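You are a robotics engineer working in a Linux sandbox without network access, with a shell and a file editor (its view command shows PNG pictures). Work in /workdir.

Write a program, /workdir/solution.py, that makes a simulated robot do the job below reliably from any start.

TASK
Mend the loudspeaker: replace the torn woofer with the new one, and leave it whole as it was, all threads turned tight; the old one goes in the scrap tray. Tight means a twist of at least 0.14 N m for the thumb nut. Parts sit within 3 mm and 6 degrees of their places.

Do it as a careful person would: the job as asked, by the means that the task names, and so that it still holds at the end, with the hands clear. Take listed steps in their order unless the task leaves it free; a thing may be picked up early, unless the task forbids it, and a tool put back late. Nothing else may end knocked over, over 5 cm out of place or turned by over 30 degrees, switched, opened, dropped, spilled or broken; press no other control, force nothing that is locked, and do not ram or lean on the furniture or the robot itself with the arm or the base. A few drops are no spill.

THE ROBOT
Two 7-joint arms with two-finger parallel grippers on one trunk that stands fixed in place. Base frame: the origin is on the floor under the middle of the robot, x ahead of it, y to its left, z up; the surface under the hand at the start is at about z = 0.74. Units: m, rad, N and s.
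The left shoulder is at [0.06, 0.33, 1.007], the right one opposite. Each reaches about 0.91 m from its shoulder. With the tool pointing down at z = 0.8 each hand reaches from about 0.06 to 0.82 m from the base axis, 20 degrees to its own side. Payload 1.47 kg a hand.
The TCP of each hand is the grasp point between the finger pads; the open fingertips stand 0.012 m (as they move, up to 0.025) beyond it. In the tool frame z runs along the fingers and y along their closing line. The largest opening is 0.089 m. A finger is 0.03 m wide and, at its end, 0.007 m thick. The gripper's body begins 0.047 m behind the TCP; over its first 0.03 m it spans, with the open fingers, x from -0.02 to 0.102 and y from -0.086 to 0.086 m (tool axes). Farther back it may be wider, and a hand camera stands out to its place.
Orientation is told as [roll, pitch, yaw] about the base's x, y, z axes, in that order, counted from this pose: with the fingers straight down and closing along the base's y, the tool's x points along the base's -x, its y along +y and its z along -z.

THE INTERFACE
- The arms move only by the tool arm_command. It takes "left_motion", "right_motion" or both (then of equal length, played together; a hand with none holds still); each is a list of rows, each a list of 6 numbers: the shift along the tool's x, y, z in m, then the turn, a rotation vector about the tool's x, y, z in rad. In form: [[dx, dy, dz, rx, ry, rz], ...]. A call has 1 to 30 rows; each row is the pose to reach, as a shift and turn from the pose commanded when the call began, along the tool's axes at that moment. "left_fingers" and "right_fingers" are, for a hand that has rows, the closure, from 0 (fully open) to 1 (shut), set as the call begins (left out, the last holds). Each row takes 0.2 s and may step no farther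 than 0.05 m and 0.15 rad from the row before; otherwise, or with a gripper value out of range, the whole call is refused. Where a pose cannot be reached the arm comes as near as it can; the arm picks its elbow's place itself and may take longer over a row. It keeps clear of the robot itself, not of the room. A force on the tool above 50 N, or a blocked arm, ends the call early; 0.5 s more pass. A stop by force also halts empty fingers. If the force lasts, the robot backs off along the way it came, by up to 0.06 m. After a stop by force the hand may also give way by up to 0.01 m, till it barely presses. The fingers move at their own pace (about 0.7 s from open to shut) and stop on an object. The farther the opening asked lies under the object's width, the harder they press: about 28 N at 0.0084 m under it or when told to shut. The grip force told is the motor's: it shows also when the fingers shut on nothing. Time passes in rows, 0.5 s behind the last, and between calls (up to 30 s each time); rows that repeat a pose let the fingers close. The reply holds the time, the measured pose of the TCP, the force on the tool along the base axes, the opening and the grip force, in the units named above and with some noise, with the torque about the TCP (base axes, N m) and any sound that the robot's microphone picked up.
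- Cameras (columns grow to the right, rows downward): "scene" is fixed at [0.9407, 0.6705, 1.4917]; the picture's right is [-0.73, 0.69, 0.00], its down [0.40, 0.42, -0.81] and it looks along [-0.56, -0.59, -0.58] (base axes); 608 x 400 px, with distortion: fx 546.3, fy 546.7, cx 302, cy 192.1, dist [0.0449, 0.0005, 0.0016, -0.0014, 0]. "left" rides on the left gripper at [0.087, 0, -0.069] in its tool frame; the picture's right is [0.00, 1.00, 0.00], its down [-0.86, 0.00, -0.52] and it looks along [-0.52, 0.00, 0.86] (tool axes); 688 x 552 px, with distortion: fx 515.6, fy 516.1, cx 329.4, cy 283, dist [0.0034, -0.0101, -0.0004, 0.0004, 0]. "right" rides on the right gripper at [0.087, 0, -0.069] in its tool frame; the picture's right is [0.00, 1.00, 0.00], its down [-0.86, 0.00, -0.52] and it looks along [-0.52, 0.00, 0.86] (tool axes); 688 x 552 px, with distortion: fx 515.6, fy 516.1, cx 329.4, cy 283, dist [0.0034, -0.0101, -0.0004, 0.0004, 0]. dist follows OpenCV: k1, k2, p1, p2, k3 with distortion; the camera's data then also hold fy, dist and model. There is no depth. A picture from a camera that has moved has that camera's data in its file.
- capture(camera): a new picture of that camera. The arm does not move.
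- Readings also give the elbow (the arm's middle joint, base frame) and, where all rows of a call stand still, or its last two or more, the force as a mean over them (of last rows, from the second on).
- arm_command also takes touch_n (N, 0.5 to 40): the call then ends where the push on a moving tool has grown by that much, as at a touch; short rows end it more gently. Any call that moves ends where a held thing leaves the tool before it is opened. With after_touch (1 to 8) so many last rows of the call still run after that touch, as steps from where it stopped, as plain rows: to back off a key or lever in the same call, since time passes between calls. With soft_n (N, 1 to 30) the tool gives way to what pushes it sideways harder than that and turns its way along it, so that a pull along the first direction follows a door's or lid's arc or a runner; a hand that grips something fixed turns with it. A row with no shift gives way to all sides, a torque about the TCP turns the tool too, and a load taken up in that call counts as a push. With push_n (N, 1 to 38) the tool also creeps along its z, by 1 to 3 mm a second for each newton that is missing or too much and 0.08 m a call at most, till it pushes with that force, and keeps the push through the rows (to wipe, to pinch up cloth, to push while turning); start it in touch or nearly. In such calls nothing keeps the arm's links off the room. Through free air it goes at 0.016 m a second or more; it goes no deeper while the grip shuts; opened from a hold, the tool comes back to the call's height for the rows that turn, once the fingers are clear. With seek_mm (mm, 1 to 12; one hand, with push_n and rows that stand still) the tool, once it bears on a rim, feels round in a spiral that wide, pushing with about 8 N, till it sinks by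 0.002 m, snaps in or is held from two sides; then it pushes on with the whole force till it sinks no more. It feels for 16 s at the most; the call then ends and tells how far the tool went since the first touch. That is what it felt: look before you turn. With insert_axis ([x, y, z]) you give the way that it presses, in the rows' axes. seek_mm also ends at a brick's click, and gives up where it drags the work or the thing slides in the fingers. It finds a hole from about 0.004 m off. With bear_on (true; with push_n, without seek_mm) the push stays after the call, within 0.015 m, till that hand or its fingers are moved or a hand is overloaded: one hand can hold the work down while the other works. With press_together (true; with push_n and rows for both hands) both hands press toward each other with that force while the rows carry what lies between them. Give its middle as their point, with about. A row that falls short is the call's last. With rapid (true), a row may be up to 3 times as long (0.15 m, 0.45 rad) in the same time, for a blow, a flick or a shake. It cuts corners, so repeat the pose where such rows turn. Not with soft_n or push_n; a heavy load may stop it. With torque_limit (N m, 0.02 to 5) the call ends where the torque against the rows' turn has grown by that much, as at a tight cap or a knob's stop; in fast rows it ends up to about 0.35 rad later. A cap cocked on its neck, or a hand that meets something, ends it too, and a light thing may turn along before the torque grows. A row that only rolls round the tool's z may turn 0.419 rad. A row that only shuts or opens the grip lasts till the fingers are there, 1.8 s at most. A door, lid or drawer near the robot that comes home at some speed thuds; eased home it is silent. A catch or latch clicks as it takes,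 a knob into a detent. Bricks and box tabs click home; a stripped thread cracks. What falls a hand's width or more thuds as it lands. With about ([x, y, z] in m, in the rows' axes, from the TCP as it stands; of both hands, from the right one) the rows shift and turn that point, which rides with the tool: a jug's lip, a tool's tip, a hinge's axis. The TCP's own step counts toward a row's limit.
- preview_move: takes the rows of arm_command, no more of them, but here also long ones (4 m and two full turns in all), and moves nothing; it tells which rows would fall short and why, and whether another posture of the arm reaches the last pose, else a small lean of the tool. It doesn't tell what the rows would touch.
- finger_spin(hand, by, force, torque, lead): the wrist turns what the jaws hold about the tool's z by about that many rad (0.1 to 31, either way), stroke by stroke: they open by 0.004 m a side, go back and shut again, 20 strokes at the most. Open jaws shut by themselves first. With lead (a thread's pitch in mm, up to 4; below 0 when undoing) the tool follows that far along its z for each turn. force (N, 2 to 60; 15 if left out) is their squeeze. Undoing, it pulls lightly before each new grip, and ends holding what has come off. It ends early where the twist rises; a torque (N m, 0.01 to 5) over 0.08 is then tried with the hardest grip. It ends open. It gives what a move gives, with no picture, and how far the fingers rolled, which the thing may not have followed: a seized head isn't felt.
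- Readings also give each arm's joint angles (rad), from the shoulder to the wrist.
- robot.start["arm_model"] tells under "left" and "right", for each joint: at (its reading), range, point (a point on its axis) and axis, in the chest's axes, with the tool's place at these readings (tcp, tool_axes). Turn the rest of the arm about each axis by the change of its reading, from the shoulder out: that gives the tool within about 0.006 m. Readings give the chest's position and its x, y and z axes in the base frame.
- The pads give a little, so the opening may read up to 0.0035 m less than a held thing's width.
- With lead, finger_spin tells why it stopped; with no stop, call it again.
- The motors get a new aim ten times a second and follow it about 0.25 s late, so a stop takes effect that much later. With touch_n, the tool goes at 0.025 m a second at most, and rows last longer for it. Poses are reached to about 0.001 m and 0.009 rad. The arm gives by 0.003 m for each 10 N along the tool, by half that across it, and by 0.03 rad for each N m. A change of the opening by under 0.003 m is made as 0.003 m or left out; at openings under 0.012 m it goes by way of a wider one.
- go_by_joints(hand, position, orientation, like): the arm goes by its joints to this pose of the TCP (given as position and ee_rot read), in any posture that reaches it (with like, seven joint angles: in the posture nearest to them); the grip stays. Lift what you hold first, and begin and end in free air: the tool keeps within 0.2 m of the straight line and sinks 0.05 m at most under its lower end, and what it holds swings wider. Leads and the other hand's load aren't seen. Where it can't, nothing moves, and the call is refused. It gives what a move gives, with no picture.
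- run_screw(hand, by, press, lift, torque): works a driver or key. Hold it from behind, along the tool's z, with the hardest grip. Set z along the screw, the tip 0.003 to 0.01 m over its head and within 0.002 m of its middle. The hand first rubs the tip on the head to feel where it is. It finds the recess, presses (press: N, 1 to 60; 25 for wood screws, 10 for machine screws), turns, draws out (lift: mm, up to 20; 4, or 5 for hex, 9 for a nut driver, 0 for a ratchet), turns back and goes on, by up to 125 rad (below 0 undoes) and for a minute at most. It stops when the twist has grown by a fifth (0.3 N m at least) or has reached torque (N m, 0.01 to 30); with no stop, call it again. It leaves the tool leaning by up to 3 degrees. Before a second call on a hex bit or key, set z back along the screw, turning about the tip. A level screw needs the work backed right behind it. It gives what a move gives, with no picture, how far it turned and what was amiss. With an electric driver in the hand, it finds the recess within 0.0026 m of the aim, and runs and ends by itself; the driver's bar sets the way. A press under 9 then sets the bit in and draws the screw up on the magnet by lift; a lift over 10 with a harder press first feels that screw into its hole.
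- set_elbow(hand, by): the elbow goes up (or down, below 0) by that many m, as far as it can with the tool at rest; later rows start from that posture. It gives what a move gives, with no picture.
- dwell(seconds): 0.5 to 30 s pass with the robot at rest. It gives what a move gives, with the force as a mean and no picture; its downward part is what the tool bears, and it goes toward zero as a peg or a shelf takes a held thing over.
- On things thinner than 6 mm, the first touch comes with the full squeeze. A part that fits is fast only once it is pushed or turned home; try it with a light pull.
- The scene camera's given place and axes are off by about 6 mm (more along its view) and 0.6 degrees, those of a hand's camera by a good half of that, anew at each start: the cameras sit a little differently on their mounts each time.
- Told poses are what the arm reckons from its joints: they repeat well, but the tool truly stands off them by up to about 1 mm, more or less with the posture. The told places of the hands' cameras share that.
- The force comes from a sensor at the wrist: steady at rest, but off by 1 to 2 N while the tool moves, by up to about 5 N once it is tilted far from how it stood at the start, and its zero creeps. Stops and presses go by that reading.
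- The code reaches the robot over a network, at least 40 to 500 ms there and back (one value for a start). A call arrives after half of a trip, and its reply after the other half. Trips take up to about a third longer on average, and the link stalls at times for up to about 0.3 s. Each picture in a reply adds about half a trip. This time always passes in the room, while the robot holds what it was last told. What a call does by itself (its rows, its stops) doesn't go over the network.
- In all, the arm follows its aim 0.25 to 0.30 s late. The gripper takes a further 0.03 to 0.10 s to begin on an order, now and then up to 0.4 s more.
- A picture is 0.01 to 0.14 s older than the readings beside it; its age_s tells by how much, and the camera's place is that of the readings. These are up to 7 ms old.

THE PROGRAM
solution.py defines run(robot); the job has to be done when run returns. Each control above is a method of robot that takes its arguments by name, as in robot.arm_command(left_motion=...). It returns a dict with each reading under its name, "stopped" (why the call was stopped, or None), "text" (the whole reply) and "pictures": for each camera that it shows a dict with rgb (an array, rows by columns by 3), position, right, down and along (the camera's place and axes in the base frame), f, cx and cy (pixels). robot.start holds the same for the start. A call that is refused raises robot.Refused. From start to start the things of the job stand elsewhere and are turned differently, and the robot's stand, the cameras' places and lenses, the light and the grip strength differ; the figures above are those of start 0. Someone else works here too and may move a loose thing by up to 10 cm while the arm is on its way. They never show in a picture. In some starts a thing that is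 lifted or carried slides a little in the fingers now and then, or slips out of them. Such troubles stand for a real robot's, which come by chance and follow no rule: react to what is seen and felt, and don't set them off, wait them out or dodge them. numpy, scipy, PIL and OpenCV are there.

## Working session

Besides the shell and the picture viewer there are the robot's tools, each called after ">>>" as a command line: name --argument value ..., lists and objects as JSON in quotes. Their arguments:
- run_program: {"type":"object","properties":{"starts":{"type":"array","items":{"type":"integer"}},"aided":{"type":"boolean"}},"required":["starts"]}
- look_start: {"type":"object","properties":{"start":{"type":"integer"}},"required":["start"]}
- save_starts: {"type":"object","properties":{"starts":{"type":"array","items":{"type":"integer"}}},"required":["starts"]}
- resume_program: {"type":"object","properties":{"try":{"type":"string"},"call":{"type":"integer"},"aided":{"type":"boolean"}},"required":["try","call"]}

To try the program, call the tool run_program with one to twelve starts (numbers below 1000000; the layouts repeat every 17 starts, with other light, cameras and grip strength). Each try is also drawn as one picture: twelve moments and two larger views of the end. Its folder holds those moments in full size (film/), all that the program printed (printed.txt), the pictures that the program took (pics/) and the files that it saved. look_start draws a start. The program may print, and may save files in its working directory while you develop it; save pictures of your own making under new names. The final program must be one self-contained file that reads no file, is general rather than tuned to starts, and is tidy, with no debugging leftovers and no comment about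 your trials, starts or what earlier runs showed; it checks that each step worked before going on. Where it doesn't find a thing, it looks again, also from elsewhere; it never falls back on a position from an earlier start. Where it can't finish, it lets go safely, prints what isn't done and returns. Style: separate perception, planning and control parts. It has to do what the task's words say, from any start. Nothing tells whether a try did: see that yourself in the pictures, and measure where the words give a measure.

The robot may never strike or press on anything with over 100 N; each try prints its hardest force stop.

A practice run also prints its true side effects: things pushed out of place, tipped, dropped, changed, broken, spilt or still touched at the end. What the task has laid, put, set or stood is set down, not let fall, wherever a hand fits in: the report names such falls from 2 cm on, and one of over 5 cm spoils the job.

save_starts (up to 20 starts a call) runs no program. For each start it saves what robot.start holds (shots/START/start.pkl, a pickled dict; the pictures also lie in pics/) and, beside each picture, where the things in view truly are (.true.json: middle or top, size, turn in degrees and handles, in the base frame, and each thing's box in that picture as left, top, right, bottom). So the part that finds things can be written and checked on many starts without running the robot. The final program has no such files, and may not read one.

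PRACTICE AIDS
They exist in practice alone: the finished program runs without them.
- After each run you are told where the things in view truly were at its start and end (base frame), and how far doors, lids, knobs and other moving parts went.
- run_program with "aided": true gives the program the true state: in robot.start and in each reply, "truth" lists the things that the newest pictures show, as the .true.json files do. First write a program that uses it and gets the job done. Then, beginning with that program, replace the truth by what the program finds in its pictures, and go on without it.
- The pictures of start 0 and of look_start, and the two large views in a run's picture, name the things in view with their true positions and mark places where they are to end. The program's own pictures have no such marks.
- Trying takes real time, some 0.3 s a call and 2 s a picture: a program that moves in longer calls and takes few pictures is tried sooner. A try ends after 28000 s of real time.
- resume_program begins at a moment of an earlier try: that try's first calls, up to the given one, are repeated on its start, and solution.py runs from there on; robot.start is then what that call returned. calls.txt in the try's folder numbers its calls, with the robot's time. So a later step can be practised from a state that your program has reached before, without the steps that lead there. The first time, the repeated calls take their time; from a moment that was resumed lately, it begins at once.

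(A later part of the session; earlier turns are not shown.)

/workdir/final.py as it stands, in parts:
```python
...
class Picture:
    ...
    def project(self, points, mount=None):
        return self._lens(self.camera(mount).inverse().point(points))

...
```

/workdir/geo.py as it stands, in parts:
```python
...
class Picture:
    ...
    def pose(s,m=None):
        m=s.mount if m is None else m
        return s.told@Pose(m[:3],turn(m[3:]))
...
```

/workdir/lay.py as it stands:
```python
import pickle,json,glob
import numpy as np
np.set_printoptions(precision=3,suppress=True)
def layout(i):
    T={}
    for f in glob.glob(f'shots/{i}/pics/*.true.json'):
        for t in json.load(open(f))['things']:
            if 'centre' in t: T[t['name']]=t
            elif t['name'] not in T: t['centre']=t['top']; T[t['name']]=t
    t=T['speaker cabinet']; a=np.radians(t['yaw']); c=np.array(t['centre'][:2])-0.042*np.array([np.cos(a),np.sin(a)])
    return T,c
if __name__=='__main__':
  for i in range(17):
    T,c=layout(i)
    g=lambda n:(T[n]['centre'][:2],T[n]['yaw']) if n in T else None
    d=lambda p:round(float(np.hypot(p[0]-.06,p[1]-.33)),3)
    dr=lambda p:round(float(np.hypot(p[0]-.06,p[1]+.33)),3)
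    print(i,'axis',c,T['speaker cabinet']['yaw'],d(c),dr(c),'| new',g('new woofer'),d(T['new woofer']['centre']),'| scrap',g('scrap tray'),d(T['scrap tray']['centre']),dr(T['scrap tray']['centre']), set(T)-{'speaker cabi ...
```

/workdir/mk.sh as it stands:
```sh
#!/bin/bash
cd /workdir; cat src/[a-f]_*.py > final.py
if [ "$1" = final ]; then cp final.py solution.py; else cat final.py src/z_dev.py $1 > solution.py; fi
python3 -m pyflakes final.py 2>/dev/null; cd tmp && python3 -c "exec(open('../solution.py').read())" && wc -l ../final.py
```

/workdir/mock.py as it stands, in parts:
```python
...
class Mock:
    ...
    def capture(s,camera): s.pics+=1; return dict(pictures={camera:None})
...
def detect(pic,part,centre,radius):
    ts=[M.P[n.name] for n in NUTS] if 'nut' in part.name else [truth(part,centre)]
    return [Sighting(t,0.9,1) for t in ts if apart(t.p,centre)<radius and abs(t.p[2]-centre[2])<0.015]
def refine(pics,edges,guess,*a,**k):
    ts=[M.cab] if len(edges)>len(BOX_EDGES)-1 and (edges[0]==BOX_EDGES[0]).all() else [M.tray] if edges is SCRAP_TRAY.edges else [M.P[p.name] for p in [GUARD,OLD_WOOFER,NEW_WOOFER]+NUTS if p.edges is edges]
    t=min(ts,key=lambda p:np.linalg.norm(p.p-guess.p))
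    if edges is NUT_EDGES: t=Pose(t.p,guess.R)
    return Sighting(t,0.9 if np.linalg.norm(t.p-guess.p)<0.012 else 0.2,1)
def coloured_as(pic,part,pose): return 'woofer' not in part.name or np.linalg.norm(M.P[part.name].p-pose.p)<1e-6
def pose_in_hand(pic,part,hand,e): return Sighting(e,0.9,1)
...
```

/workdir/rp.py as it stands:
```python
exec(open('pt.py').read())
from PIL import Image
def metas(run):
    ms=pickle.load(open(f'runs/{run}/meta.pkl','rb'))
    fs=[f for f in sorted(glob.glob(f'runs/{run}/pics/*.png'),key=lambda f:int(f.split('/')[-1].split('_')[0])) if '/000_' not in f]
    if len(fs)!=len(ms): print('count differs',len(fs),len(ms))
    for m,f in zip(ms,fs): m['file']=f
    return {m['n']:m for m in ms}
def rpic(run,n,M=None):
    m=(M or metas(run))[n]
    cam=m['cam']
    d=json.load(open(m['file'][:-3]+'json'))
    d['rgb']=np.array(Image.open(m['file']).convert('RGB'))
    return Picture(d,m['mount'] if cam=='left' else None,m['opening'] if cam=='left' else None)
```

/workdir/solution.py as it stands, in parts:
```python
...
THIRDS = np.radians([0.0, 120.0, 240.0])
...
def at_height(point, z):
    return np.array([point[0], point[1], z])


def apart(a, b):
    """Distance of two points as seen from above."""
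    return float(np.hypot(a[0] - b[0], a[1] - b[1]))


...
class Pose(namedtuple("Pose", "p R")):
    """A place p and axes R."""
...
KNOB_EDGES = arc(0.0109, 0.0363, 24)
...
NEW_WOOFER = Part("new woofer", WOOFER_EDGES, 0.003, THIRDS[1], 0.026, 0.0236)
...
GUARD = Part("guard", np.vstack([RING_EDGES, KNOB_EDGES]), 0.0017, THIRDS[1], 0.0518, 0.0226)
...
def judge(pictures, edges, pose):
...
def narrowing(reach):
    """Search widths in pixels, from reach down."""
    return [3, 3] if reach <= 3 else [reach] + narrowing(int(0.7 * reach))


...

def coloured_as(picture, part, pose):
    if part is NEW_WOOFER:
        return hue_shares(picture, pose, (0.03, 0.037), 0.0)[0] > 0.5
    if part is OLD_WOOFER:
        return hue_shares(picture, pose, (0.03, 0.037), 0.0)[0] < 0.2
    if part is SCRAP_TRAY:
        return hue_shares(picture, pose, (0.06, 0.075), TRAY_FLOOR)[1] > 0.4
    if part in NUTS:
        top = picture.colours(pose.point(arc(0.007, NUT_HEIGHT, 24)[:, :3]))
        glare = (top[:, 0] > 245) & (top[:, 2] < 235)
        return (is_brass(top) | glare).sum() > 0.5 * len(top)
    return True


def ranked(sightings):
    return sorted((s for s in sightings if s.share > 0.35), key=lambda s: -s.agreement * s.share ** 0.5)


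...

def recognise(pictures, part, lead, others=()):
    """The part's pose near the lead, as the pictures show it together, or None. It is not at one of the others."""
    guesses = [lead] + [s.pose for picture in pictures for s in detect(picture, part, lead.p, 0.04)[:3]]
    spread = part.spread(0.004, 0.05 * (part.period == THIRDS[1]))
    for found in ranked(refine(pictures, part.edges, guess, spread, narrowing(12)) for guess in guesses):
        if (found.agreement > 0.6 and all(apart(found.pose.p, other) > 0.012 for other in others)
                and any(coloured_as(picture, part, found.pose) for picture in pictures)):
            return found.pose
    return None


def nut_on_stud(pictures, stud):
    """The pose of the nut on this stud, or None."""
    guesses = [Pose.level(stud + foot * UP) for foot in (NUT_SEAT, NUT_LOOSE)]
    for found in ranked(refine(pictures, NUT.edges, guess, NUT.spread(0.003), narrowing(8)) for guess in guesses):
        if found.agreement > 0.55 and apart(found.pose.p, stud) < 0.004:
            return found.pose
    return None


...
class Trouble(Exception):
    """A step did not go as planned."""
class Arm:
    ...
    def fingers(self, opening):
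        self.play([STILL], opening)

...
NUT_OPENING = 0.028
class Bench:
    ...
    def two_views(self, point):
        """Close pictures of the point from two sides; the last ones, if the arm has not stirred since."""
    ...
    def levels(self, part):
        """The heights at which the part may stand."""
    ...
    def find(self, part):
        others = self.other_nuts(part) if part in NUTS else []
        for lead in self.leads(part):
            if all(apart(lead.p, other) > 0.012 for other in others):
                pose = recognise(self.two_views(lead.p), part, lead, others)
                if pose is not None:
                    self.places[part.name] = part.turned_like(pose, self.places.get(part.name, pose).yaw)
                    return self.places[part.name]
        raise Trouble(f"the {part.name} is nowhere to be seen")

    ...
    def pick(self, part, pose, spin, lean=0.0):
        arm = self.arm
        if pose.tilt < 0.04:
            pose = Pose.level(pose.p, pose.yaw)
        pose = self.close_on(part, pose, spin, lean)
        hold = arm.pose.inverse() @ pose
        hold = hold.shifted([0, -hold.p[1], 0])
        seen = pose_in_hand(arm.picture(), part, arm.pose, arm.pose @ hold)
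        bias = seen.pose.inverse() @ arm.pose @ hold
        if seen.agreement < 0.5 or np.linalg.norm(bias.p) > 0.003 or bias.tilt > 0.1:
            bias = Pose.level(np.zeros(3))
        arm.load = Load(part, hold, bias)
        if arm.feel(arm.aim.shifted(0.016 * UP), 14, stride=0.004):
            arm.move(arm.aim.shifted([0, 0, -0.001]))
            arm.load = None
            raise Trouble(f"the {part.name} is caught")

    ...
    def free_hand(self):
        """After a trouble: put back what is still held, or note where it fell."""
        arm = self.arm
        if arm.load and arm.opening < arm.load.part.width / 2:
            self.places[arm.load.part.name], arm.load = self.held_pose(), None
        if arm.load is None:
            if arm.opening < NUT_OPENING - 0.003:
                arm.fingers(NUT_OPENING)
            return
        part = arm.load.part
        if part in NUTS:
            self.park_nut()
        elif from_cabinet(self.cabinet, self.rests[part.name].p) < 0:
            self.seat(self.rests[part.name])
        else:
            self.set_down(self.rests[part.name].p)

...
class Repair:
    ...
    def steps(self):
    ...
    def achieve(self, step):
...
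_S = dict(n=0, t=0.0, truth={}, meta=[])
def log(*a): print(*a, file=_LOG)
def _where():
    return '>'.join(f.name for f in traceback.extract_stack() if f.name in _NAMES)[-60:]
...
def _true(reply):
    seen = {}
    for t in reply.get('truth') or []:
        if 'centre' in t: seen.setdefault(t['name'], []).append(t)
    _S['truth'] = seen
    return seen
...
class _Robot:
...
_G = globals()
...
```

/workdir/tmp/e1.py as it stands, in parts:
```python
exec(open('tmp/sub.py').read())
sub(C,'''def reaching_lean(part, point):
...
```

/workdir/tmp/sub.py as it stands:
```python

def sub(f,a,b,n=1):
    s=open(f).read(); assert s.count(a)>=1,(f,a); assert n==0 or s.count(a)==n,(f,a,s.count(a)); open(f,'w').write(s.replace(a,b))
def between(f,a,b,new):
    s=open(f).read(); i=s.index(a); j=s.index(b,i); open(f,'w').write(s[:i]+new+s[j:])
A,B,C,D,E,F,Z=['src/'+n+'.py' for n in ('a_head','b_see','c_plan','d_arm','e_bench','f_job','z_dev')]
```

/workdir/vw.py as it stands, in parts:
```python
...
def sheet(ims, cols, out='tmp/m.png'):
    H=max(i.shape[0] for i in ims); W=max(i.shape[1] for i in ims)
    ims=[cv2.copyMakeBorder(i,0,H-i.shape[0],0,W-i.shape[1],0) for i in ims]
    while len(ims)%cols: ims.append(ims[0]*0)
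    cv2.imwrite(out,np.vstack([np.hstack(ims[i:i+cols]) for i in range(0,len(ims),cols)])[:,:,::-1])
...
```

```bash
cd /workdir && cat > tmp/e2.py <<'EOF'
exec(open('tmp/sub.py').read())
sub(B,'''def coloured_as(picture, part, pose):
    if part is NEW_WOOFER:''','''def looks_like(picture, part, pose):
    """Tell the part from others of a like outline."""
    if part is GUARD:
        return judge([picture], KNOB_EDGES, pose).agreement > 0.45
    if part is NEW_WOOFER:''')
sub(B,'coloured_as','looks_like',0)
between(B,'def recognise(','def nut_on_stud','''def recognise(pictures, part, lead, levels, others=()):
    """The part's pose near the lead, as the pictures show it together, or None.

    It is looked for at the lead's height and then at the levels, and is not at one of the others.
    """
    eared = part.period == THIRDS[1]
    spread = part.spread(0.004, 0.05 * eared)
    for z in [lead.p[2]] + [z for z in levels if abs(z - lead.p[2]) > 0.004]:
        centre = at_height(lead.p, z)
        guesses = [s.pose for picture in pictures for s in detect(picture, part, centre, 0.04)[:3]]
        rough = [refine(pictures, part.edges, guess, spread, narrowing(12)) for guess in guesses + [Pose(centre, lead.R)]]
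        for found in (refine(pictures, part.edges, s.pose, spread, narrowing(6)) for s in ranked(rough)):
            if (found.agreement > (0.72 if eared else 0.6) and all(apart(found.pose.p, other) > 0.012 for other in others)
                    and any(looks_like(picture, part, found.pose) for picture in pictures)):
                return found.pose
    return None


''')
sub(E,"recognise(self.two_views(lead.p), part, lead, others)","recognise(self.two_views(lead.p), part, lead, self.levels(part), others)")
sub(E,'''        if seen.agreement < 0.5 or np.linalg.norm(bias.p) > 0.003 or bias.tilt > 0.1:
''','''        if seen.agreement > 0.8 and np.linalg.norm(bias.p) > 0.004:
            raise Trouble(f"the {part.name} is not well in the fingers")
        if seen.agreement < 0.5 or np.linalg.norm(bias.p) > 0.003 or bias.tilt > 0.1:
''')
sub(E,'''        if arm.load is None:
            if arm.opening < NUT_OPENING - 0.003:
                arm.fingers(NUT_OPENING)
            return
''','''        if arm.load is None:
            if arm.opening < NUT_OPENING - 0.003:
                arm.fingers(NUT_OPENING + 0.003)
            return
''')
sub('mock.py','coloured_as','looks_like',0)
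EOF
python3 tmp/e2.py; cat > exp.py <<'EOF'
# usage: python3 exp.py RUN CALL 'dict of experiment' [extra file] -> solution.py that resumes from the saved state
import sys,pickle,subprocess
run,call,exp=sys.argv[1],int(sys.argv[2]),sys.argv[3]
st=pickle.load(open(f'runs/{run}/states.pkl','rb'))[call]
open('tmp/extra.py','w').write(f'''
_ST=pickle.loads({pickle.dumps(st)!r})
EXP={exp}
'''+open('src/y_exp.py').read()+(open(sys.argv[4]).read() if len(sys.argv)>4 else ''))
print(subprocess.run(['./mk.sh','tmp/extra.py'],capture_output=True,text=True))
EOF
cat > src/y_exp.py <<'EOF'
def _restore(robot):
    r=Repair(robot); b=r.bench
    b.arm.mount=_ST['mount']; b.baffle=_ST['baffle']; b.cabinet=Pose(*_ST['cabinet']); r.home=Pose(*_ST['home']); r.tight=_ST['tight']
    b.places={k:Pose(*v) for k,v in _ST['places'].items()}; b.rests={k:Pose(*v) for k,v in _ST['rests'].items()}
    _S['step']=_ST['step']-1; _S['bench']=b; _S['repair']=r
    return r
def _tell(arm):
    _true(arm.robot.r.capture(camera='scene')); _S['n']+=1
    _S['meta'].append(dict(n=_S['n'],where='tell',truth=None,mount=arm.mount,opening=arm.opening,pose=tuple(arm.pose),cam='scene',load=None))
    out={k:[(t['centre'],t['yaw'],t['tilt']) for t in v] for k,v in _S['truth'].items() if 'nut' in k or 'woofer' in k or 'guard' in k}
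    log('TRUTH',out); print('TRUTH',out)
_follow=Arm.follow
def _drop_follow(arm,poses,opening=None,**o):
    w=_where()
    if EXP.get('drops') and arm.load and EXP['where'] in w and apart(poses[-1].p,arm.aim.p)>EXP.get('least',0.1):
        f=EXP['drops'].pop(0); k=max(1,int(round(f*len(poses))))
        _follow(arm,poses[:k]); load=arm.load; arm.load=None
        _follow(arm,poses[k:k+2] or poses[-1:],0.034); arm.load=load
        log('DROP at',arm.pose.p); print('DROP at',arm.pose.p)
        load=arm.load; arm.load=None; arm.fingers(0.0); _tell(arm); arm.load=load
        raise Trouble('dropped on purpose')
    return _follow(arm,poses,opening,**o)
Arm.follow=_drop_follow
def run(robot):
    try:
        r=_restore(_Robot(robot)); steps=list(r.steps())[_ST['step']:][:EXP.get('steps',1)]
        if 'passes' in EXP: _G['MOST_PASSES']=EXP['passes']
        if 'before' in _G: before(r)
        for name,step in steps: r.achieve(step); print('done:',name)
    except Trouble as t: print('STOPPED',t)
    except Exception: log(traceback.format_exc()); print('EXC', traceback.format_exc()[-900:])
EOF
./mk.sh; python3 mock.py 2>&1 | grep -c "is mended"; python3 exp.py 012_start56 336 "dict(where='seat>carry',drops=[0.0,0.85,0.7],passes=6)"
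```

```text
1446 ../final.py
17
CompletedProcess(args=['./mk.sh', 'tmp/extra.py'], returncode=0, stdout='1446 ../final.py\n', stderr='')
```

>>> resume_program --try "012_start56" --call 336 --aided true

```text
start 56: the program ran to its end; ended at 1159 s after 156 calls; force stops 0; side effects: none; picture: runs/013_start56/film.png
truly, at the start (base frame, m): speaker cabinet middle [0.61, 0.088, 0.807], turned -76.0 degrees; new woofer middle [0.428, 0.401, 0.781], turned -74.0 degrees; wire guard middle [0.602, 0.122, 0.884], turned -76.0 degrees; thumb nut middle [0.614, 0.068, 0.877], turned -76.0 degrees; thumb nut middle [0.645, 0.172, 0.877], turned -76.0 degrees; thumb nut middle [0.54, 0.147, 0.877], turned -76.0 degrees; torn woofer middle [0.602, 0.122, 0.843], turned -76.0 degrees; scrap tray top [0.391, -0.197, 0.744], turned -128.0 degrees; scrap tray middle [0.391, -0.197, 0.752], turned -128.0 degrees; blue spares tray middle [0.426, 0.408, 0.746], turned -74.0 degrees
truly, at the end (base frame, m): speaker cabinet middle [0.61, 0.088, 0.807], turned -77.0 degrees; new woofer middle [0.602, 0.122, 0.843], turned -77.0 degrees; wire guard middle [0.612, 0.139, 0.89], turned -70.0 degrees; thumb nut middle [0.657, 0.061, 0.871], turned 135.0 degrees; thumb nut middle [0.641, 0.202, 0.871], turned -36.0 degrees; thumb nut middle [0.53, 0.176, 0.871], turned -28.0 degrees; torn woofer middle [0.397, -0.202, 0.781], turned -60.0 degrees; blue spares tray middle [0.426, 0.408, 0.746], turned -74.0 degrees
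DROP at [0.681  0.2751 0.9434]
TRUTH {'new woofer': [([0.602, 0.122, 0.843], -77.0, 0)], 'wire guard': [([0.698, 0.303, 0.758], -12.0, 0)], 'thumb nut': [([0.657, 0.061, 0.871], 135.0, 0)], 'torn woofer': [([0.397, -0.202, 0.781], -60.0, 0)]}
Trouble: dropped on purpose.
DROP at [0.6006 0.1284 0.9436]
TRUTH {'new woofer': [([0.602, 0.122, 0.843], -77.0, 0)], 'wire guard': [([0.612, 0.139, 0.89], -70.0, 9)], 'thumb nut': [([0.657, 0.061, 0.871], 135.0, 0), ([0.641, 0.202, 0.871], -36.0, 0), ([0.53, 0.176, 0.871], -28.0, 0)], 'torn woofer': [([0.397, -0.202, 0.781], -60.0, 0)]}
Trouble: dropped on purpose.
Trouble: the guard is nowhere to be seen.
Trouble: the guard is nowhere to be seen.
Trouble: the guard is nowhere to be seen.
Trouble: the guard is nowhere to be seen.
STOPPED the guard is nowhere to be seen
```

```bash
cd /workdir && sed -i 's/^print(subprocess.run.*/r=subprocess.run([".\/mk.sh","tmp\/extra.py"],capture_output=True,text=True); print((r.stdout+r.stderr).strip())/' exp.py && python3 exp.py 012_start56 336 "dict(where='seat>carry',drops=[0.72,0.72,0.72],passes=4)"
```

```text
1446 ../final.py
```

>>> resume_program --try "012_start56" --call 336 --aided true

```text
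start 56: the program ran to its end; ended at 974 s after 90 calls; force stops 0; side effects: none; picture: runs/014_start56/film.png
truly, at the start (base frame, m): speaker cabinet middle [0.61, 0.088, 0.807], turned -76.0 degrees; new woofer middle [0.428, 0.401, 0.781], turned -74.0 degrees; wire guard middle [0.602, 0.122, 0.884], turned -76.0 degrees; thumb nut middle [0.614, 0.068, 0.877], turned -76.0 degrees; thumb nut middle [0.645, 0.172, 0.877], turned -76.0 degrees; thumb nut middle [0.54, 0.147, 0.877], turned -76.0 degrees; torn woofer middle [0.602, 0.122, 0.843], turned -76.0 degrees; scrap tray top [0.391, -0.197, 0.744], turned -128.0 degrees; scrap tray middle [0.391, -0.197, 0.752], turned -128.0 degrees; blue spares tray middle [0.426, 0.408, 0.746], turned -74.0 degrees
truly, at the end (base frame, m): speaker cabinet middle [0.61, 0.088, 0.807], turned -77.0 degrees; new woofer middle [0.602, 0.122, 0.843], turned -77.0 degrees; wire guard middle [0.645, 0.19, 0.879], turned -53.0 degrees; thumb nut middle [0.657, 0.061, 0.871], turned 135.0 degrees; thumb nut middle [0.641, 0.202, 0.871], turned -36.0 degrees; thumb nut middle [0.53, 0.176, 0.871], turned -28.0 degrees; torn woofer middle [0.397, -0.202, 0.781], turned -60.0 degrees; blue spares tray middle [0.426, 0.408, 0.746], turned -74.0 degrees
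DROP at [0.6125 0.15   0.9442]
TRUTH {'new woofer': [([0.602, 0.122, 0.843], -77.0, 0)], 'wire guard': [([0.645, 0.19, 0.879], -53.0, 10)], 'thumb nut': [([0.657, 0.061, 0.871], 135.0, 0), ([0.641, 0.202, 0.871], -36.0, 0), ([0.53, 0.176, 0.871], -28.0, 0)], 'torn woofer': [([0.397, -0.202, 0.781], -60.0, 0)]}
Trouble: dropped on purpose.
Trouble: the guard is nowhere to be seen.
Trouble: the guard is nowhere to be seen.
Trouble: the guard is nowhere to be seen.
STOPPED the guard is nowhere to be seen
```

```bash
cd /workdir && python3 exp.py 012_start56 336 "dict(where='seat>carry',drops=[0.63],passes=2)"
```

```text
1446 ../final.py
```

>>> resume_program --try "012_start56" --call 336 --aided true

```text
start 56: the program ran to its end; ended at 811 s after 46 calls; force stops 0; side effects: none; picture: runs/015_start56/film.png
truly, at the start (base frame, m): speaker cabinet middle [0.61, 0.088, 0.807], turned -76.0 degrees; new woofer middle [0.428, 0.401, 0.781], turned -74.0 degrees; wire guard middle [0.602, 0.122, 0.884], turned -76.0 degrees; thumb nut middle [0.614, 0.068, 0.877], turned -76.0 degrees; thumb nut middle [0.645, 0.172, 0.877], turned -76.0 degrees; thumb nut middle [0.54, 0.147, 0.877], turned -76.0 degrees; torn woofer middle [0.602, 0.122, 0.843], turned -76.0 degrees; scrap tray top [0.391, -0.197, 0.744], turned -128.0 degrees; scrap tray middle [0.391, -0.197, 0.752], turned -128.0 degrees; blue spares tray middle [0.426, 0.408, 0.746], turned -74.0 degrees
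truly, at the end (base frame, m): speaker cabinet middle [0.61, 0.088, 0.807], turned -77.0 degrees; new woofer middle [0.602, 0.122, 0.843], turned -77.0 degrees; thumb nut middle [0.657, 0.061, 0.871], turned 135.0 degrees; thumb nut middle [0.641, 0.203, 0.871], turned -36.0 degrees; thumb nut middle [0.53, 0.176, 0.871], turned -28.0 degrees; torn woofer middle [0.397, -0.202, 0.781], turned -60.0 degrees; blue spares tray middle [0.426, 0.408, 0.746], turned -74.0 degrees
DROP at [0.623  0.1709 0.9442]
TRUTH {'new woofer': [([0.602, 0.122, 0.843], -77.0, 0)], 'wire guard': [([0.713, 0.406, 0.759], 44.0, 179)], 'thumb nut': [([0.657, 0.061, 0.871], 135.0, 0), ([0.641, 0.203, 0.871], -36.0, 0), ([0.53, 0.176, 0.871], -28.0, 0)], 'torn woofer': [([0.397, -0.202, 0.781], -60.0, 0)]}
Trouble: dropped on purpose.
Trouble: the guard is nowhere to be seen.
STOPPED the guard is nowhere to be seen
```

```bash
cd /workdir && python3 exp.py 012_start56 336 "dict(where='seat>carry',drops=[0.27,0.45,0.45],passes=4)"
```

```text
1446 ../final.py
```

>>> resume_program --try "012_start56" --call 336 --aided true

```text
start 56: the program ran to its end; ended at 1005 s after 103 calls; force stops 0; side effects: none; picture: runs/016_start56/film.png
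truly, at the start (base frame, m): speaker cabinet middle [0.61, 0.088, 0.807], turned -76.0 degrees; new woofer middle [0.428, 0.401, 0.781], turned -74.0 degrees; wire guard middle [0.602, 0.122, 0.884], turned -76.0 degrees; thumb nut middle [0.614, 0.068, 0.877], turned -76.0 degrees; thumb nut middle [0.645, 0.172, 0.877], turned -76.0 degrees; thumb nut middle [0.54, 0.147, 0.877], turned -76.0 degrees; torn woofer middle [0.602, 0.122, 0.843], turned -76.0 degrees; scrap tray top [0.391, -0.197, 0.744], turned -128.0 degrees; scrap tray middle [0.391, -0.197, 0.752], turned -128.0 degrees; blue spares tray middle [0.426, 0.408, 0.746], turned -74.0 degrees
truly, at the end (base frame, m): speaker cabinet middle [0.61, 0.088, 0.807], turned -77.0 degrees; new woofer middle [0.602, 0.122, 0.843], turned -77.0 degrees; thumb nut middle [0.657, 0.061, 0.871], turned 135.0 degrees; thumb nut middle [0.641, 0.202, 0.871], turned -36.0 degrees; thumb nut middle [0.53, 0.176, 0.871], turned -28.0 degrees; torn woofer middle [0.397, -0.202, 0.781], turned -60.0 degrees; blue spares tray middle [0.426, 0.408, 0.746], turned -74.0 degrees
DROP at [0.6577 0.234  0.9434]
TRUTH {'new woofer': [([0.602, 0.122, 0.843], -77.0, 0)], 'wire guard': [([0.867, 0.273, 0.759], 87.0, 180)], 'thumb nut': [([0.657, 0.061, 0.871], 135.0, 0)], 'torn woofer': [([0.397, -0.202, 0.781], -60.0, 0)]}
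Trouble: dropped on purpose.
Trouble: the guard is nowhere to be seen.
Trouble: the guard is nowhere to be seen.
Trouble: the guard is nowhere to be seen.
STOPPED the guard is nowhere to be seen
```

```bash
cd /workdir && cat vw.py; cat > tmp/v1.py <<'EOF'
exec(open('rp.py').read())
ims=[]
for run,name in (('015_start56','wire guard'),('016_start56','wire guard'),('014_start56','wire guard'),('012_start56','wire guard')):
    M=metas(run); k=0
    for n,m in M.items():
        if m['cam']!='left' or (run=='012_start56' and n not in (338,343,348)): continue
        t=[t for t in m['truth'] if t['name']==name and 'centre' in t]
        if not t or (run!='012_start56' and t[0]['tilt']<3): continue
        p=rpic(run,n,M); u=p.project(np.array(t[0]['centre']))
        if not(80<u[0]<600 and 80<u[1]<470): continue
        s=0.1*p.shot['f']/np.linalg.norm(p.told.p-t[0]['centre'])
        im=cv2.warpAffine((255*(p.shot['rgb']/255.)**0.7).astype(np.uint8),np.array([[s/210,0,u[0]-s],[0,s/210,u[1]-s]]),(420,420),flags=cv2.WARP_INVERSE_MAP|cv2.INTER_CUBIC)
        cv2.putText(im,f'{run} {n}',(4,14),0,0.45,(255,255,0),1); ims.append(im); k+=1
        if k>=2: break
sheet(ims,4)
EOF
python3 tmp/v1.py
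```

```text
import sys, glob, pickle, cv2, numpy as np
def loadv(f):
    d = pickle.load(open(f,'rb')); d['pic']['rgb'] = cv2.imdecode(d['pic']['png'],1); return d
def sheet(ims, cols, out='tmp/m.png'):
    H=max(i.shape[0] for i in ims); W=max(i.shape[1] for i in ims)
    ims=[cv2.copyMakeBorder(i,0,H-i.shape[0],0,W-i.shape[1],0) for i in ims]
    while len(ims)%cols: ims.append(ims[0]*0)
    cv2.imwrite(out,np.vstack([np.hstack(ims[i:i+cols]) for i in range(0,len(ims),cols)])[:,:,::-1])
if __name__=='__main__':
    cols=int(sys.argv[1]); sc=float(sys.argv[2]); ims=[]
    for pat in sys.argv[3:]:
        for f in sorted(glob.glob('runs/'+pat+'.pkl')):
            im=cv2.resize(loadv(f)['pic']['rgb'],None,fx=sc,fy=sc,interpolation=cv2.INTER_AREA)
            cv2.putText(im,f[5:-4],(4,14),0,0.45,(255,255,0),1); ims.append(im)
    sheet(ims,cols)
count differs 18 17
count differs 44 43
count differs 38 37
```

View /workdir/tmp/m.png

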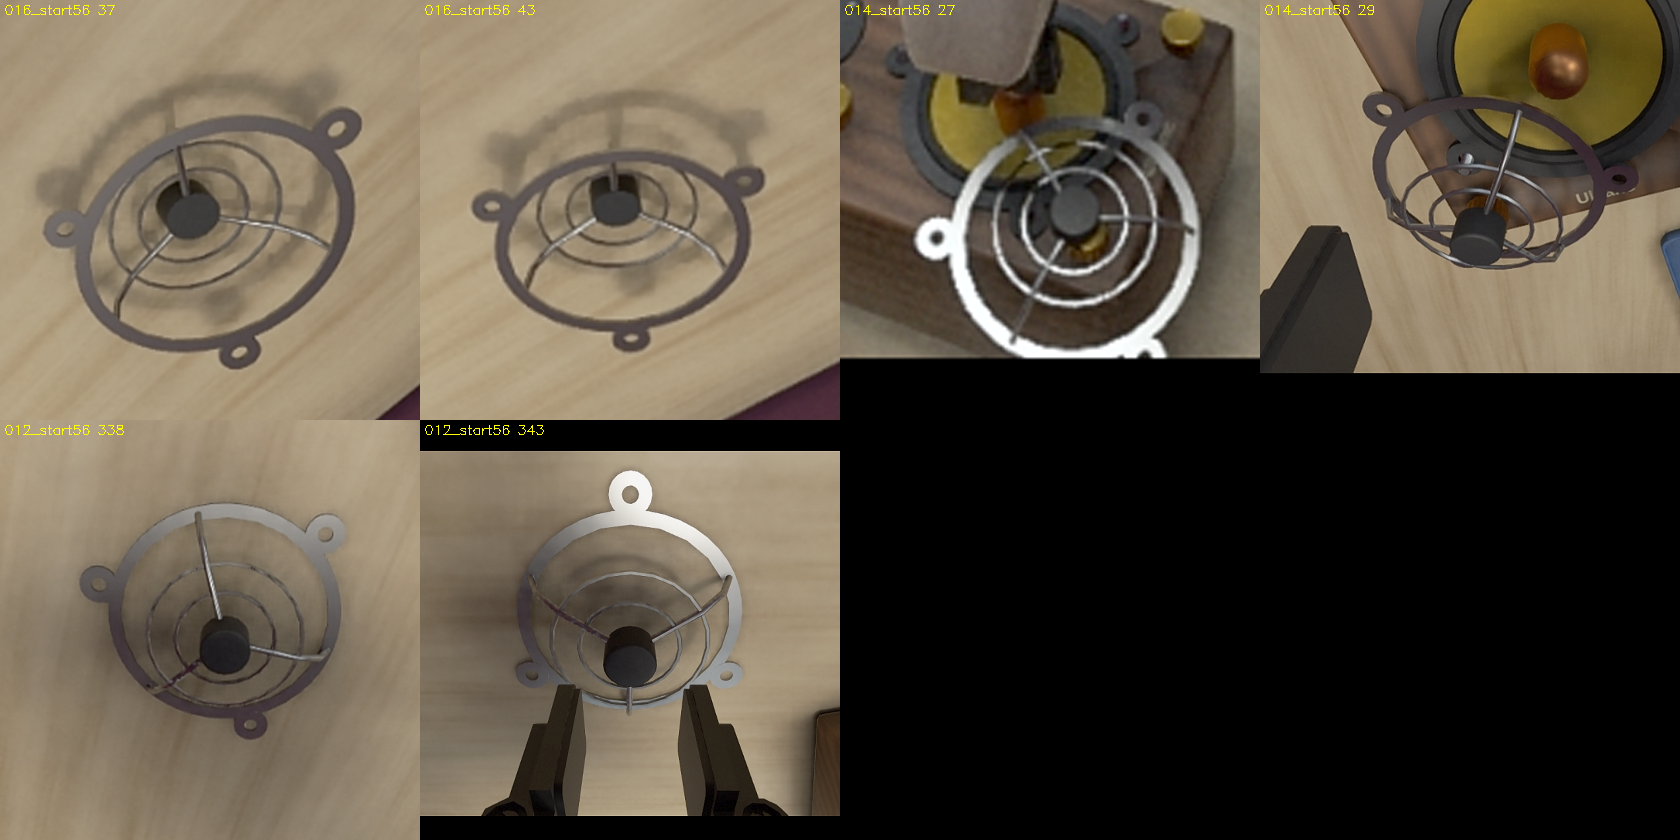

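```bash
cd /workdir && python3 exp.py 012_start56 303 "dict(where='seat>carry',drops=[0.0,0.25,0.25],passes=4)"
```

```text
1446 ../final.py
```

>>> resume_program --try "012_start56" --call 303 --aided true

```text
start 56: the program ran to its end; ended at 953 s after 107 calls; force stops 0; side effects: none; picture: runs/017_start56/film.png
truly, at the start (base frame, m): speaker cabinet middle [0.61, 0.088, 0.807], turned -76.0 degrees; new woofer middle [0.428, 0.401, 0.781], turned -74.0 degrees; wire guard middle [0.602, 0.122, 0.884], turned -76.0 degrees; thumb nut middle [0.614, 0.068, 0.877], turned -76.0 degrees; thumb nut middle [0.645, 0.172, 0.877], turned -76.0 degrees; thumb nut middle [0.54, 0.147, 0.877], turned -76.0 degrees; torn woofer middle [0.602, 0.122, 0.843], turned -76.0 degrees; scrap tray top [0.391, -0.197, 0.744], turned -128.0 degrees; scrap tray middle [0.391, -0.197, 0.752], turned -128.0 degrees; blue spares tray middle [0.426, 0.408, 0.746], turned -74.0 degrees
truly, at the end (base frame, m): speaker cabinet middle [0.61, 0.088, 0.807], turned -77.0 degrees; new woofer middle [0.465, 0.231, 0.78], turned -41.0 degrees; thumb nut middle [0.657, 0.061, 0.871], turned 135.0 degrees; thumb nut middle [0.641, 0.202, 0.871], turned -36.0 degrees; thumb nut middle [0.53, 0.176, 0.871], turned -28.0 degrees; torn woofer middle [0.397, -0.202, 0.781], turned -60.0 degrees; blue spares tray middle [0.426, 0.408, 0.746], turned -74.0 degrees
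DROP at [0.4642 0.3475 0.9733]
TRUTH {'new woofer': [([0.478, 0.4, 0.781], -34.0, 0)], 'wire guard': [([0.723, 0.338, 0.758], -1.0, 0)], 'thumb nut': [([0.657, 0.061, 0.871], 135.0, 0), ([0.641, 0.202, 0.871], -36.0, 0), ([0.53, 0.176, 0.871], -28.0, 0)], 'torn woofer': [([0.397, -0.202, 0.781], -60.0, 0)]}
Trouble: dropped on purpose.
DROP at [0.5216 0.2978 0.9748]
TRUTH {'new woofer': [([0.465, 0.231, 0.78], -41.0, 70)], 'wire guard': [([0.723, 0.338, 0.758], -1.0, 0)], 'thumb nut': [([0.657, 0.061, 0.871], 135.0, 0), ([0.641, 0.202, 0.871], -36.0, 0), ([0.53, 0.176, 0.871], -28.0, 0)], 'torn woofer': [([0.397, -0.202, 0.781], -60.0, 0)]}
Trouble: dropped on purpose.
Trouble: the new woofer is nowhere to be seen.
Trouble: the new woofer is nowhere to be seen.
STOPPED the new woofer is nowhere to be seen
```

```bash
cd /workdir && python3 exp.py 012_start56 303 "dict(where='seat>carry',drops=[0.5],passes=2)"
```

```text
1446 ../final.py
```

>>> resume_program --try "012_start56" --call 303 --aided true

```text
start 56: the program ran to its end; ended at 793 s after 55 calls; force stops 0; side effects: none; picture: runs/018_start56/film.png
truly, at the start (base frame, m): speaker cabinet middle [0.61, 0.088, 0.807], turned -76.0 degrees; new woofer middle [0.428, 0.401, 0.781], turned -74.0 degrees; wire guard middle [0.602, 0.122, 0.884], turned -76.0 degrees; thumb nut middle [0.614, 0.068, 0.877], turned -76.0 degrees; thumb nut middle [0.645, 0.172, 0.877], turned -76.0 degrees; thumb nut middle [0.54, 0.147, 0.877], turned -76.0 degrees; torn woofer middle [0.602, 0.122, 0.843], turned -76.0 degrees; scrap tray top [0.391, -0.197, 0.744], turned -128.0 degrees; scrap tray middle [0.391, -0.197, 0.752], turned -128.0 degrees; blue spares tray middle [0.426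, 0.408, 0.746], turned -74.0 degrees
truly, at the end (base frame, m): speaker cabinet middle [0.61, 0.088, 0.807], turned -77.0 degrees; new woofer middle [0.509, 0.294, 0.793], turned -78.0 degrees; thumb nut middle [0.657, 0.061, 0.871], turned 135.0 degrees; thumb nut middle [0.641, 0.202, 0.871], turned -36.0 degrees; thumb nut middle [0.53, 0.176, 0.871], turned -28.0 degrees; torn woofer middle [0.397, -0.202, 0.781], turned -60.0 degrees; blue spares tray middle [0.426, 0.408, 0.746], turned -74.0 degrees
DROP at [0.5391 0.2272 0.9733]
TRUTH {'new woofer': [([0.509, 0.294, 0.793], -78.0, 68)], 'thumb nut': [([0.657, 0.061, 0.871], 135.0, 0), ([0.641, 0.202, 0.871], -36.0, 0), ([0.53, 0.176, 0.871], -28.0, 0)], 'torn woofer': [([0.397, -0.202, 0.781], -60.0, 0)]}
Trouble: dropped on purpose.
Trouble: the new woofer is nowhere to be seen.
STOPPED the new woofer is nowhere to be seen
```

```bash
cd /workdir && python3 exp.py 012_start56 303 "dict(where='seat>carry',drops=[0.67],passes=2)"
```

```text
1446 ../final.py
```

>>> resume_program --try "012_start56" --call 303 --aided true

```text
start 56: the program ran to its end; ended at 776 s after 53 calls; force stops 0; side effects: none; picture: runs/019_start56/film.png
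truly, at the start (base frame, m): speaker cabinet middle [0.61, 0.088, 0.807], turned -76.0 degrees; new woofer middle [0.428, 0.401, 0.781], turned -74.0 degrees; wire guard middle [0.602, 0.122, 0.884], turned -76.0 degrees; thumb nut middle [0.614, 0.068, 0.877], turned -76.0 degrees; thumb nut middle [0.645, 0.172, 0.877], turned -76.0 degrees; thumb nut middle [0.54, 0.147, 0.877], turned -76.0 degrees; torn woofer middle [0.602, 0.122, 0.843], turned -76.0 degrees; scrap tray top [0.391, -0.197, 0.744], turned -128.0 degrees; scrap tray middle [0.391, -0.197, 0.752], turned -128.0 degrees; blue spares tray middle [0.426, 0.408, 0.746], turned -74.0 degrees
truly, at the end (base frame, m): speaker cabinet middle [0.609, 0.087, 0.807], turned -76.0 degrees; new woofer middle [0.516, 0.255, 0.792], turned -121.0 degrees; thumb nut middle [0.657, 0.06, 0.871], turned 136.0 degrees; thumb nut middle [0.639, 0.201, 0.871], turned -36.0 degrees; thumb nut middle [0.53, 0.175, 0.871], turned -27.0 degrees; torn woofer middle [0.397, -0.202, 0.781], turned -60.0 degrees; blue spares tray middle [0.426, 0.408, 0.746], turned -74.0 degrees
DROP at [0.5624 0.188  0.9738]
TRUTH {'new woofer': [([0.516, 0.255, 0.792], -121.0, 68)], 'thumb nut': [([0.657, 0.06, 0.871], 136.0, 0), ([0.639, 0.201, 0.871], -36.0, 0)], 'torn woofer': [([0.397, -0.202, 0.781], -60.0, 0)]}
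Trouble: dropped on purpose.
Trouble: the new woofer is nowhere to be seen.
STOPPED the new woofer is nowhere to be seen
```

```bash
cd /workdir && python3 exp.py 012_start56 303 "dict(where='seat>carry',drops=[0.78],passes=2)"
```

```text
1446 ../final.py
```

>>> resume_program --try "012_start56" --call 303 --aided true

```text
start 56: the program ran to its end; ended at 843 s after 71 calls; force stops 0; side effects: none; picture: runs/020_start56/film.png
truly, at the start (base frame, m): speaker cabinet middle [0.61, 0.088, 0.807], turned -76.0 degrees; new woofer middle [0.428, 0.401, 0.781], turned -74.0 degrees; wire guard middle [0.602, 0.122, 0.884], turned -76.0 degrees; thumb nut middle [0.614, 0.068, 0.877], turned -76.0 degrees; thumb nut middle [0.645, 0.172, 0.877], turned -76.0 degrees; thumb nut middle [0.54, 0.147, 0.877], turned -76.0 degrees; torn woofer middle [0.602, 0.122, 0.843], turned -76.0 degrees; scrap tray top [0.391, -0.197, 0.744], turned -128.0 degrees; scrap tray middle [0.391, -0.197, 0.752], turned -128.0 degrees; blue spares tray middle [0.426, 0.408, 0.746], turned -74.0 degrees
truly, at the end (base frame, m): speaker cabinet middle [0.61, 0.088, 0.807], turned -77.0 degrees; new woofer middle [0.574, 0.185, 0.908], turned -77.0 degrees; thumb nut middle [0.657, 0.061, 0.871], turned 135.0 degrees; thumb nut middle [0.64, 0.202, 0.871], turned -36.0 degrees; torn woofer middle [0.397, -0.202, 0.781], turned -60.0 degrees; blue spares tray middle [0.426, 0.408, 0.746], turned -74.0 degrees
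DROP at [0.5858 0.1482 0.9739]
TRUTH {'new woofer': [([0.574, 0.185, 0.908], -77.0, 18)], 'thumb nut': [([0.657, 0.061, 0.871], 135.0, 0), ([0.64, 0.202, 0.871], -36.0, 0)], 'torn woofer': [([0.397, -0.202, 0.781], -60.0, 0)]}
Trouble: dropped on purpose.
Trouble: the new woofer is nowhere to be seen.
STOPPED the new woofer is nowhere to be seen
```

```bash
cd /workdir && python3 exp.py 012_start56 303 "dict(where='seat>carry',drops=[0.86],passes=3)"
```

```text
1446 ../final.py
```

>>> resume_program --try "012_start56" --call 303 --aided true

```text
start 56: the program ran to its end; ended at 713 s after 48 calls; force stops 0; side effects: none; picture: runs/021_start56/film.png
truly, at the start (base frame, m): speaker cabinet middle [0.61, 0.088, 0.807], turned -76.0 degrees; new woofer middle [0.428, 0.401, 0.781], turned -74.0 degrees; wire guard middle [0.602, 0.122, 0.884], turned -76.0 degrees; thumb nut middle [0.614, 0.068, 0.877], turned -76.0 degrees; thumb nut middle [0.645, 0.172, 0.877], turned -76.0 degrees; thumb nut middle [0.54, 0.147, 0.877], turned -76.0 degrees; torn woofer middle [0.602, 0.122, 0.843], turned -76.0 degrees; scrap tray top [0.391, -0.197, 0.744], turned -128.0 degrees; scrap tray middle [0.391, -0.197, 0.752], turned -128.0 degrees; blue spares tray middle [0.426, 0.408, 0.746], turned -74.0 degrees
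truly, at the end (base frame, m): speaker cabinet middle [0.61, 0.088, 0.807], turned -77.0 degrees; new woofer middle [0.602, 0.122, 0.843], turned -77.0 degrees; thumb nut middle [0.657, 0.061, 0.871], turned 135.0 degrees; thumb nut middle [0.641, 0.202, 0.871], turned -36.0 degrees; thumb nut middle [0.529, 0.176, 0.871], turned -29.0 degrees; torn woofer middle [0.397, -0.202, 0.781], turned -60.0 degrees; scrap tray top [0.391, -0.197, 0.744], turned -128.0 degrees; blue spares tray middle [0.426, 0.408, 0.746], turned -74.0 degrees; scrap tray middle [0.391, -0.197, 0.752], turned -128.0 degrees
DROP at [0.6003 0.1289 0.9725]
TRUTH {'new woofer': [([0.577, 0.161, 0.899], -78.0, 0)], 'thumb nut': [([0.657, 0.061, 0.871], 135.0, 0), ([0.641, 0.202, 0.871], -36.0, 0)], 'torn woofer': [([0.397, -0.202, 0.781], -60.0, 0)]}
Trouble: dropped on purpose.
done: fitting the new woofer
```

```bash
cd /workdir && ls runs/017_start56/pics | head -8; head -12 runs/017_start56/log.txt | cut -c1-120; python3 - <<'EOF'
import pickle
m=pickle.load(open('runs/017_start56/meta.pkl','rb'))
print([(x['n'],x['cam']) for x in m]); print([t for t in m[-1]['truth'] or []][:3])
for x in m:
    for t in x['truth'] or []:
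        if t['name']=='new woofer' and t.get('tilt',0)>30: print(t); raise SystemExit
EOF
ls runs/017_start56/pics/*.png | xargs -n1 basename | tr '\n' ' '
```

```text
350_left.json
350_left.png
352_left.json
352_left.png
354_left.json
354_left.png
357_left.json
357_left.png
== STEP fit ['new woofer', 0.0]
-- pass after call 0
1 t623 fit>look_at_cabinet>find>two_views>view p [0.5969 0.1257 0.9804] o [ 0.    -0.002 -2.196] F [-0.6 -0.3  0.6] Mz -
2 pic fit>look_at_cabinet>find>two_views>view
3 t628 fit>look_at_cabinet>find>two_views>view p [0.5996 0.1331 0.981 ] o [ 0.    -0.003  1.485] F [-0.9  0.5  0.8] Mz -
4 pic fit>look_at_cabinet>find>two_views>view
   # recognise ('cabinet', 'p [0.6003 0.1287 0.862 ] y -76.4 tilt 0.0 | err mm [-0.2 -0.2 -0. ] true yaw -77.0 tilt 0', 
   # nut_on_stud ('[(array([0.657, 0.061, 0.862]), 135.0, 0), (array([0.641, 0.202, 0.862]), -36.0, 0), (array([0.53 , 0
   # nut_on_stud ('[(array([0.657, 0.061, 0.862]), 135.0, 0), (array([0.641, 0.202, 0.862]), -36.0, 0), (array([0.53 , 0
   # nut_on_stud ('[(array([0.657, 0.061, 0.862]), 135.0, 0), (array([0.641, 0.202, 0.862]), -36.0, 0), (array([0.53 , 0
   # cabinet_exactly ('p [0.6002 0.1289 0.8619] y -76.4 tilt 0.0 | err mm [-0.4 -0.  -0.1] true yaw -77.0 tilt 0', array
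5 t635 fit>find>two_views>view p [0.4356 0.3859 0.9812] o [-0.004 -0.005  2.051] F [-0.4  0.   0.6] Mz -0.01 w 0.0888 q7
[(2, 'left'), (4, 'left'), (6, 'left'), (8, 'left'), (11, 'left'), (15, 'left'), (21, 'scene'), (25, 'left'), (27, 'left'), (29, 'left'), (31, 'left'), (33, 'left'), (35, 'left'), (37, 'left'), (40, 'left'), (47, 'left'), (53, 'scene'), (57, 'left'), (59, 'left'), (61, 'left'), (63, 'left'), (66, 'left'), (69, 'left'), (71, 'scene'), (73, 'left'), (75, 'left'), (77, 'left'), (79, 'left'), (81, 'left'), (83, 'left'), (85, 'left'), (87, 'left'), (89, 'left'), (92, 'left'), (95, 'left'), (97, 'scene'), (99, 'left'), (101, 'left'), (103, 'left'), (105, 'left'), (107, 'left')]
[{'name': 'speaker cabinet', 'centre': [0.61, 0.088, 0.807], 'size': [0.25, 0.155, 0.135], 'yaw': -77.0, 'tilt': 0, 'foot_top_z': [0.74, 0.875]}, {'name': 'new woofer', 'centre': [0.465, 0.231, 0.78], 'size': [0.128, 0.126, 0.075], 'yaw': -41.0, 'tilt': 70, 'foot_top_z': [0.683, 0.878]}, {'name': 'wire guard', 'centre': [0.723, 0.338, 0.758], 'size': [0.128, 0.126, 0.037], 'yaw': -1.0, 'tilt': 0, 'foot_top_z': [0.74, 0.777]}]
{'name': 'new woofer', 'centre': [0.465, 0.231, 0.78], 'size': [0.128, 0.126, 0.075], 'yaw': -41.0, 'tilt': 70, 'foot_top_z': [0.683, 0.878]}
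350_left.png 352_left.png 354_left.png 357_left.png 359_left.png 362_left.png 366_left.png 372_scene.png 376_left.png 378_left.png 380_left.png 382_left.png 384_left.png 387_left.png 389_left.png 392_left.png 399_left.png 405_scene.png 409_left.png 411_left.png 413_left.png 415_left.png 418_left.png 422_left.png 424_scene.png 426_left.png 428_left.png 430_left.png 433_left.png 435_left.png 437_left.png 439_left.png 441_left.png 443_left.png 447_left.png 450_left.png 452_scene.png 454_left.png 456_left.png 458_left.png 460_left.png 463_left.png 
```

```bash
cd /workdir && sed -i "s/    if len(fs)!=len(ms): print('count differs',len(fs),len(ms))/    fs=fs[-len(ms):]/" rp.py && cat > tmp/v2.py <<'EOF'
exec(open('rp.py').read())
def crops(run,name,most=4,half=0.11,least=3,cams=('left',)):
    M=metas(run); ims=[]
    for n,m in M.items():
        if m['cam'] not in cams: continue
        t=[t for t in m['truth'] or [] if t['name']==name and 'centre' in t and t['tilt']>=least]
        if not t: continue
        p=rpic(run,n,M); u=p.project(np.array(t[0]['centre']))
        if not(50<u[0]<640 and 50<u[1]<500): continue
        s=half*p.shot['f']/np.linalg.norm(p.told.p-t[0]['centre'])
        im=cv2.warpAffine((255*(p.shot['rgb']/255.)**0.7).astype(np.uint8),np.array([[s/170,0,u[0]-s],[0,s/170,u[1]-s]]),(340,340),flags=cv2.WARP_INVERSE_MAP|cv2.INTER_CUBIC)
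        cv2.putText(im,f'{run} {n}',(4,14),0,0.45,(255,255,0),1); ims.append(im)
        if len(ims)>=most: break
    return ims
if __name__=='__main__':
    sheet(sum((crops(r+'_start56','new woofer',5) for r in ('017','018','019','020')),[]),5)
EOF
python3 tmp/v2.py
```

```text
(no output)
```

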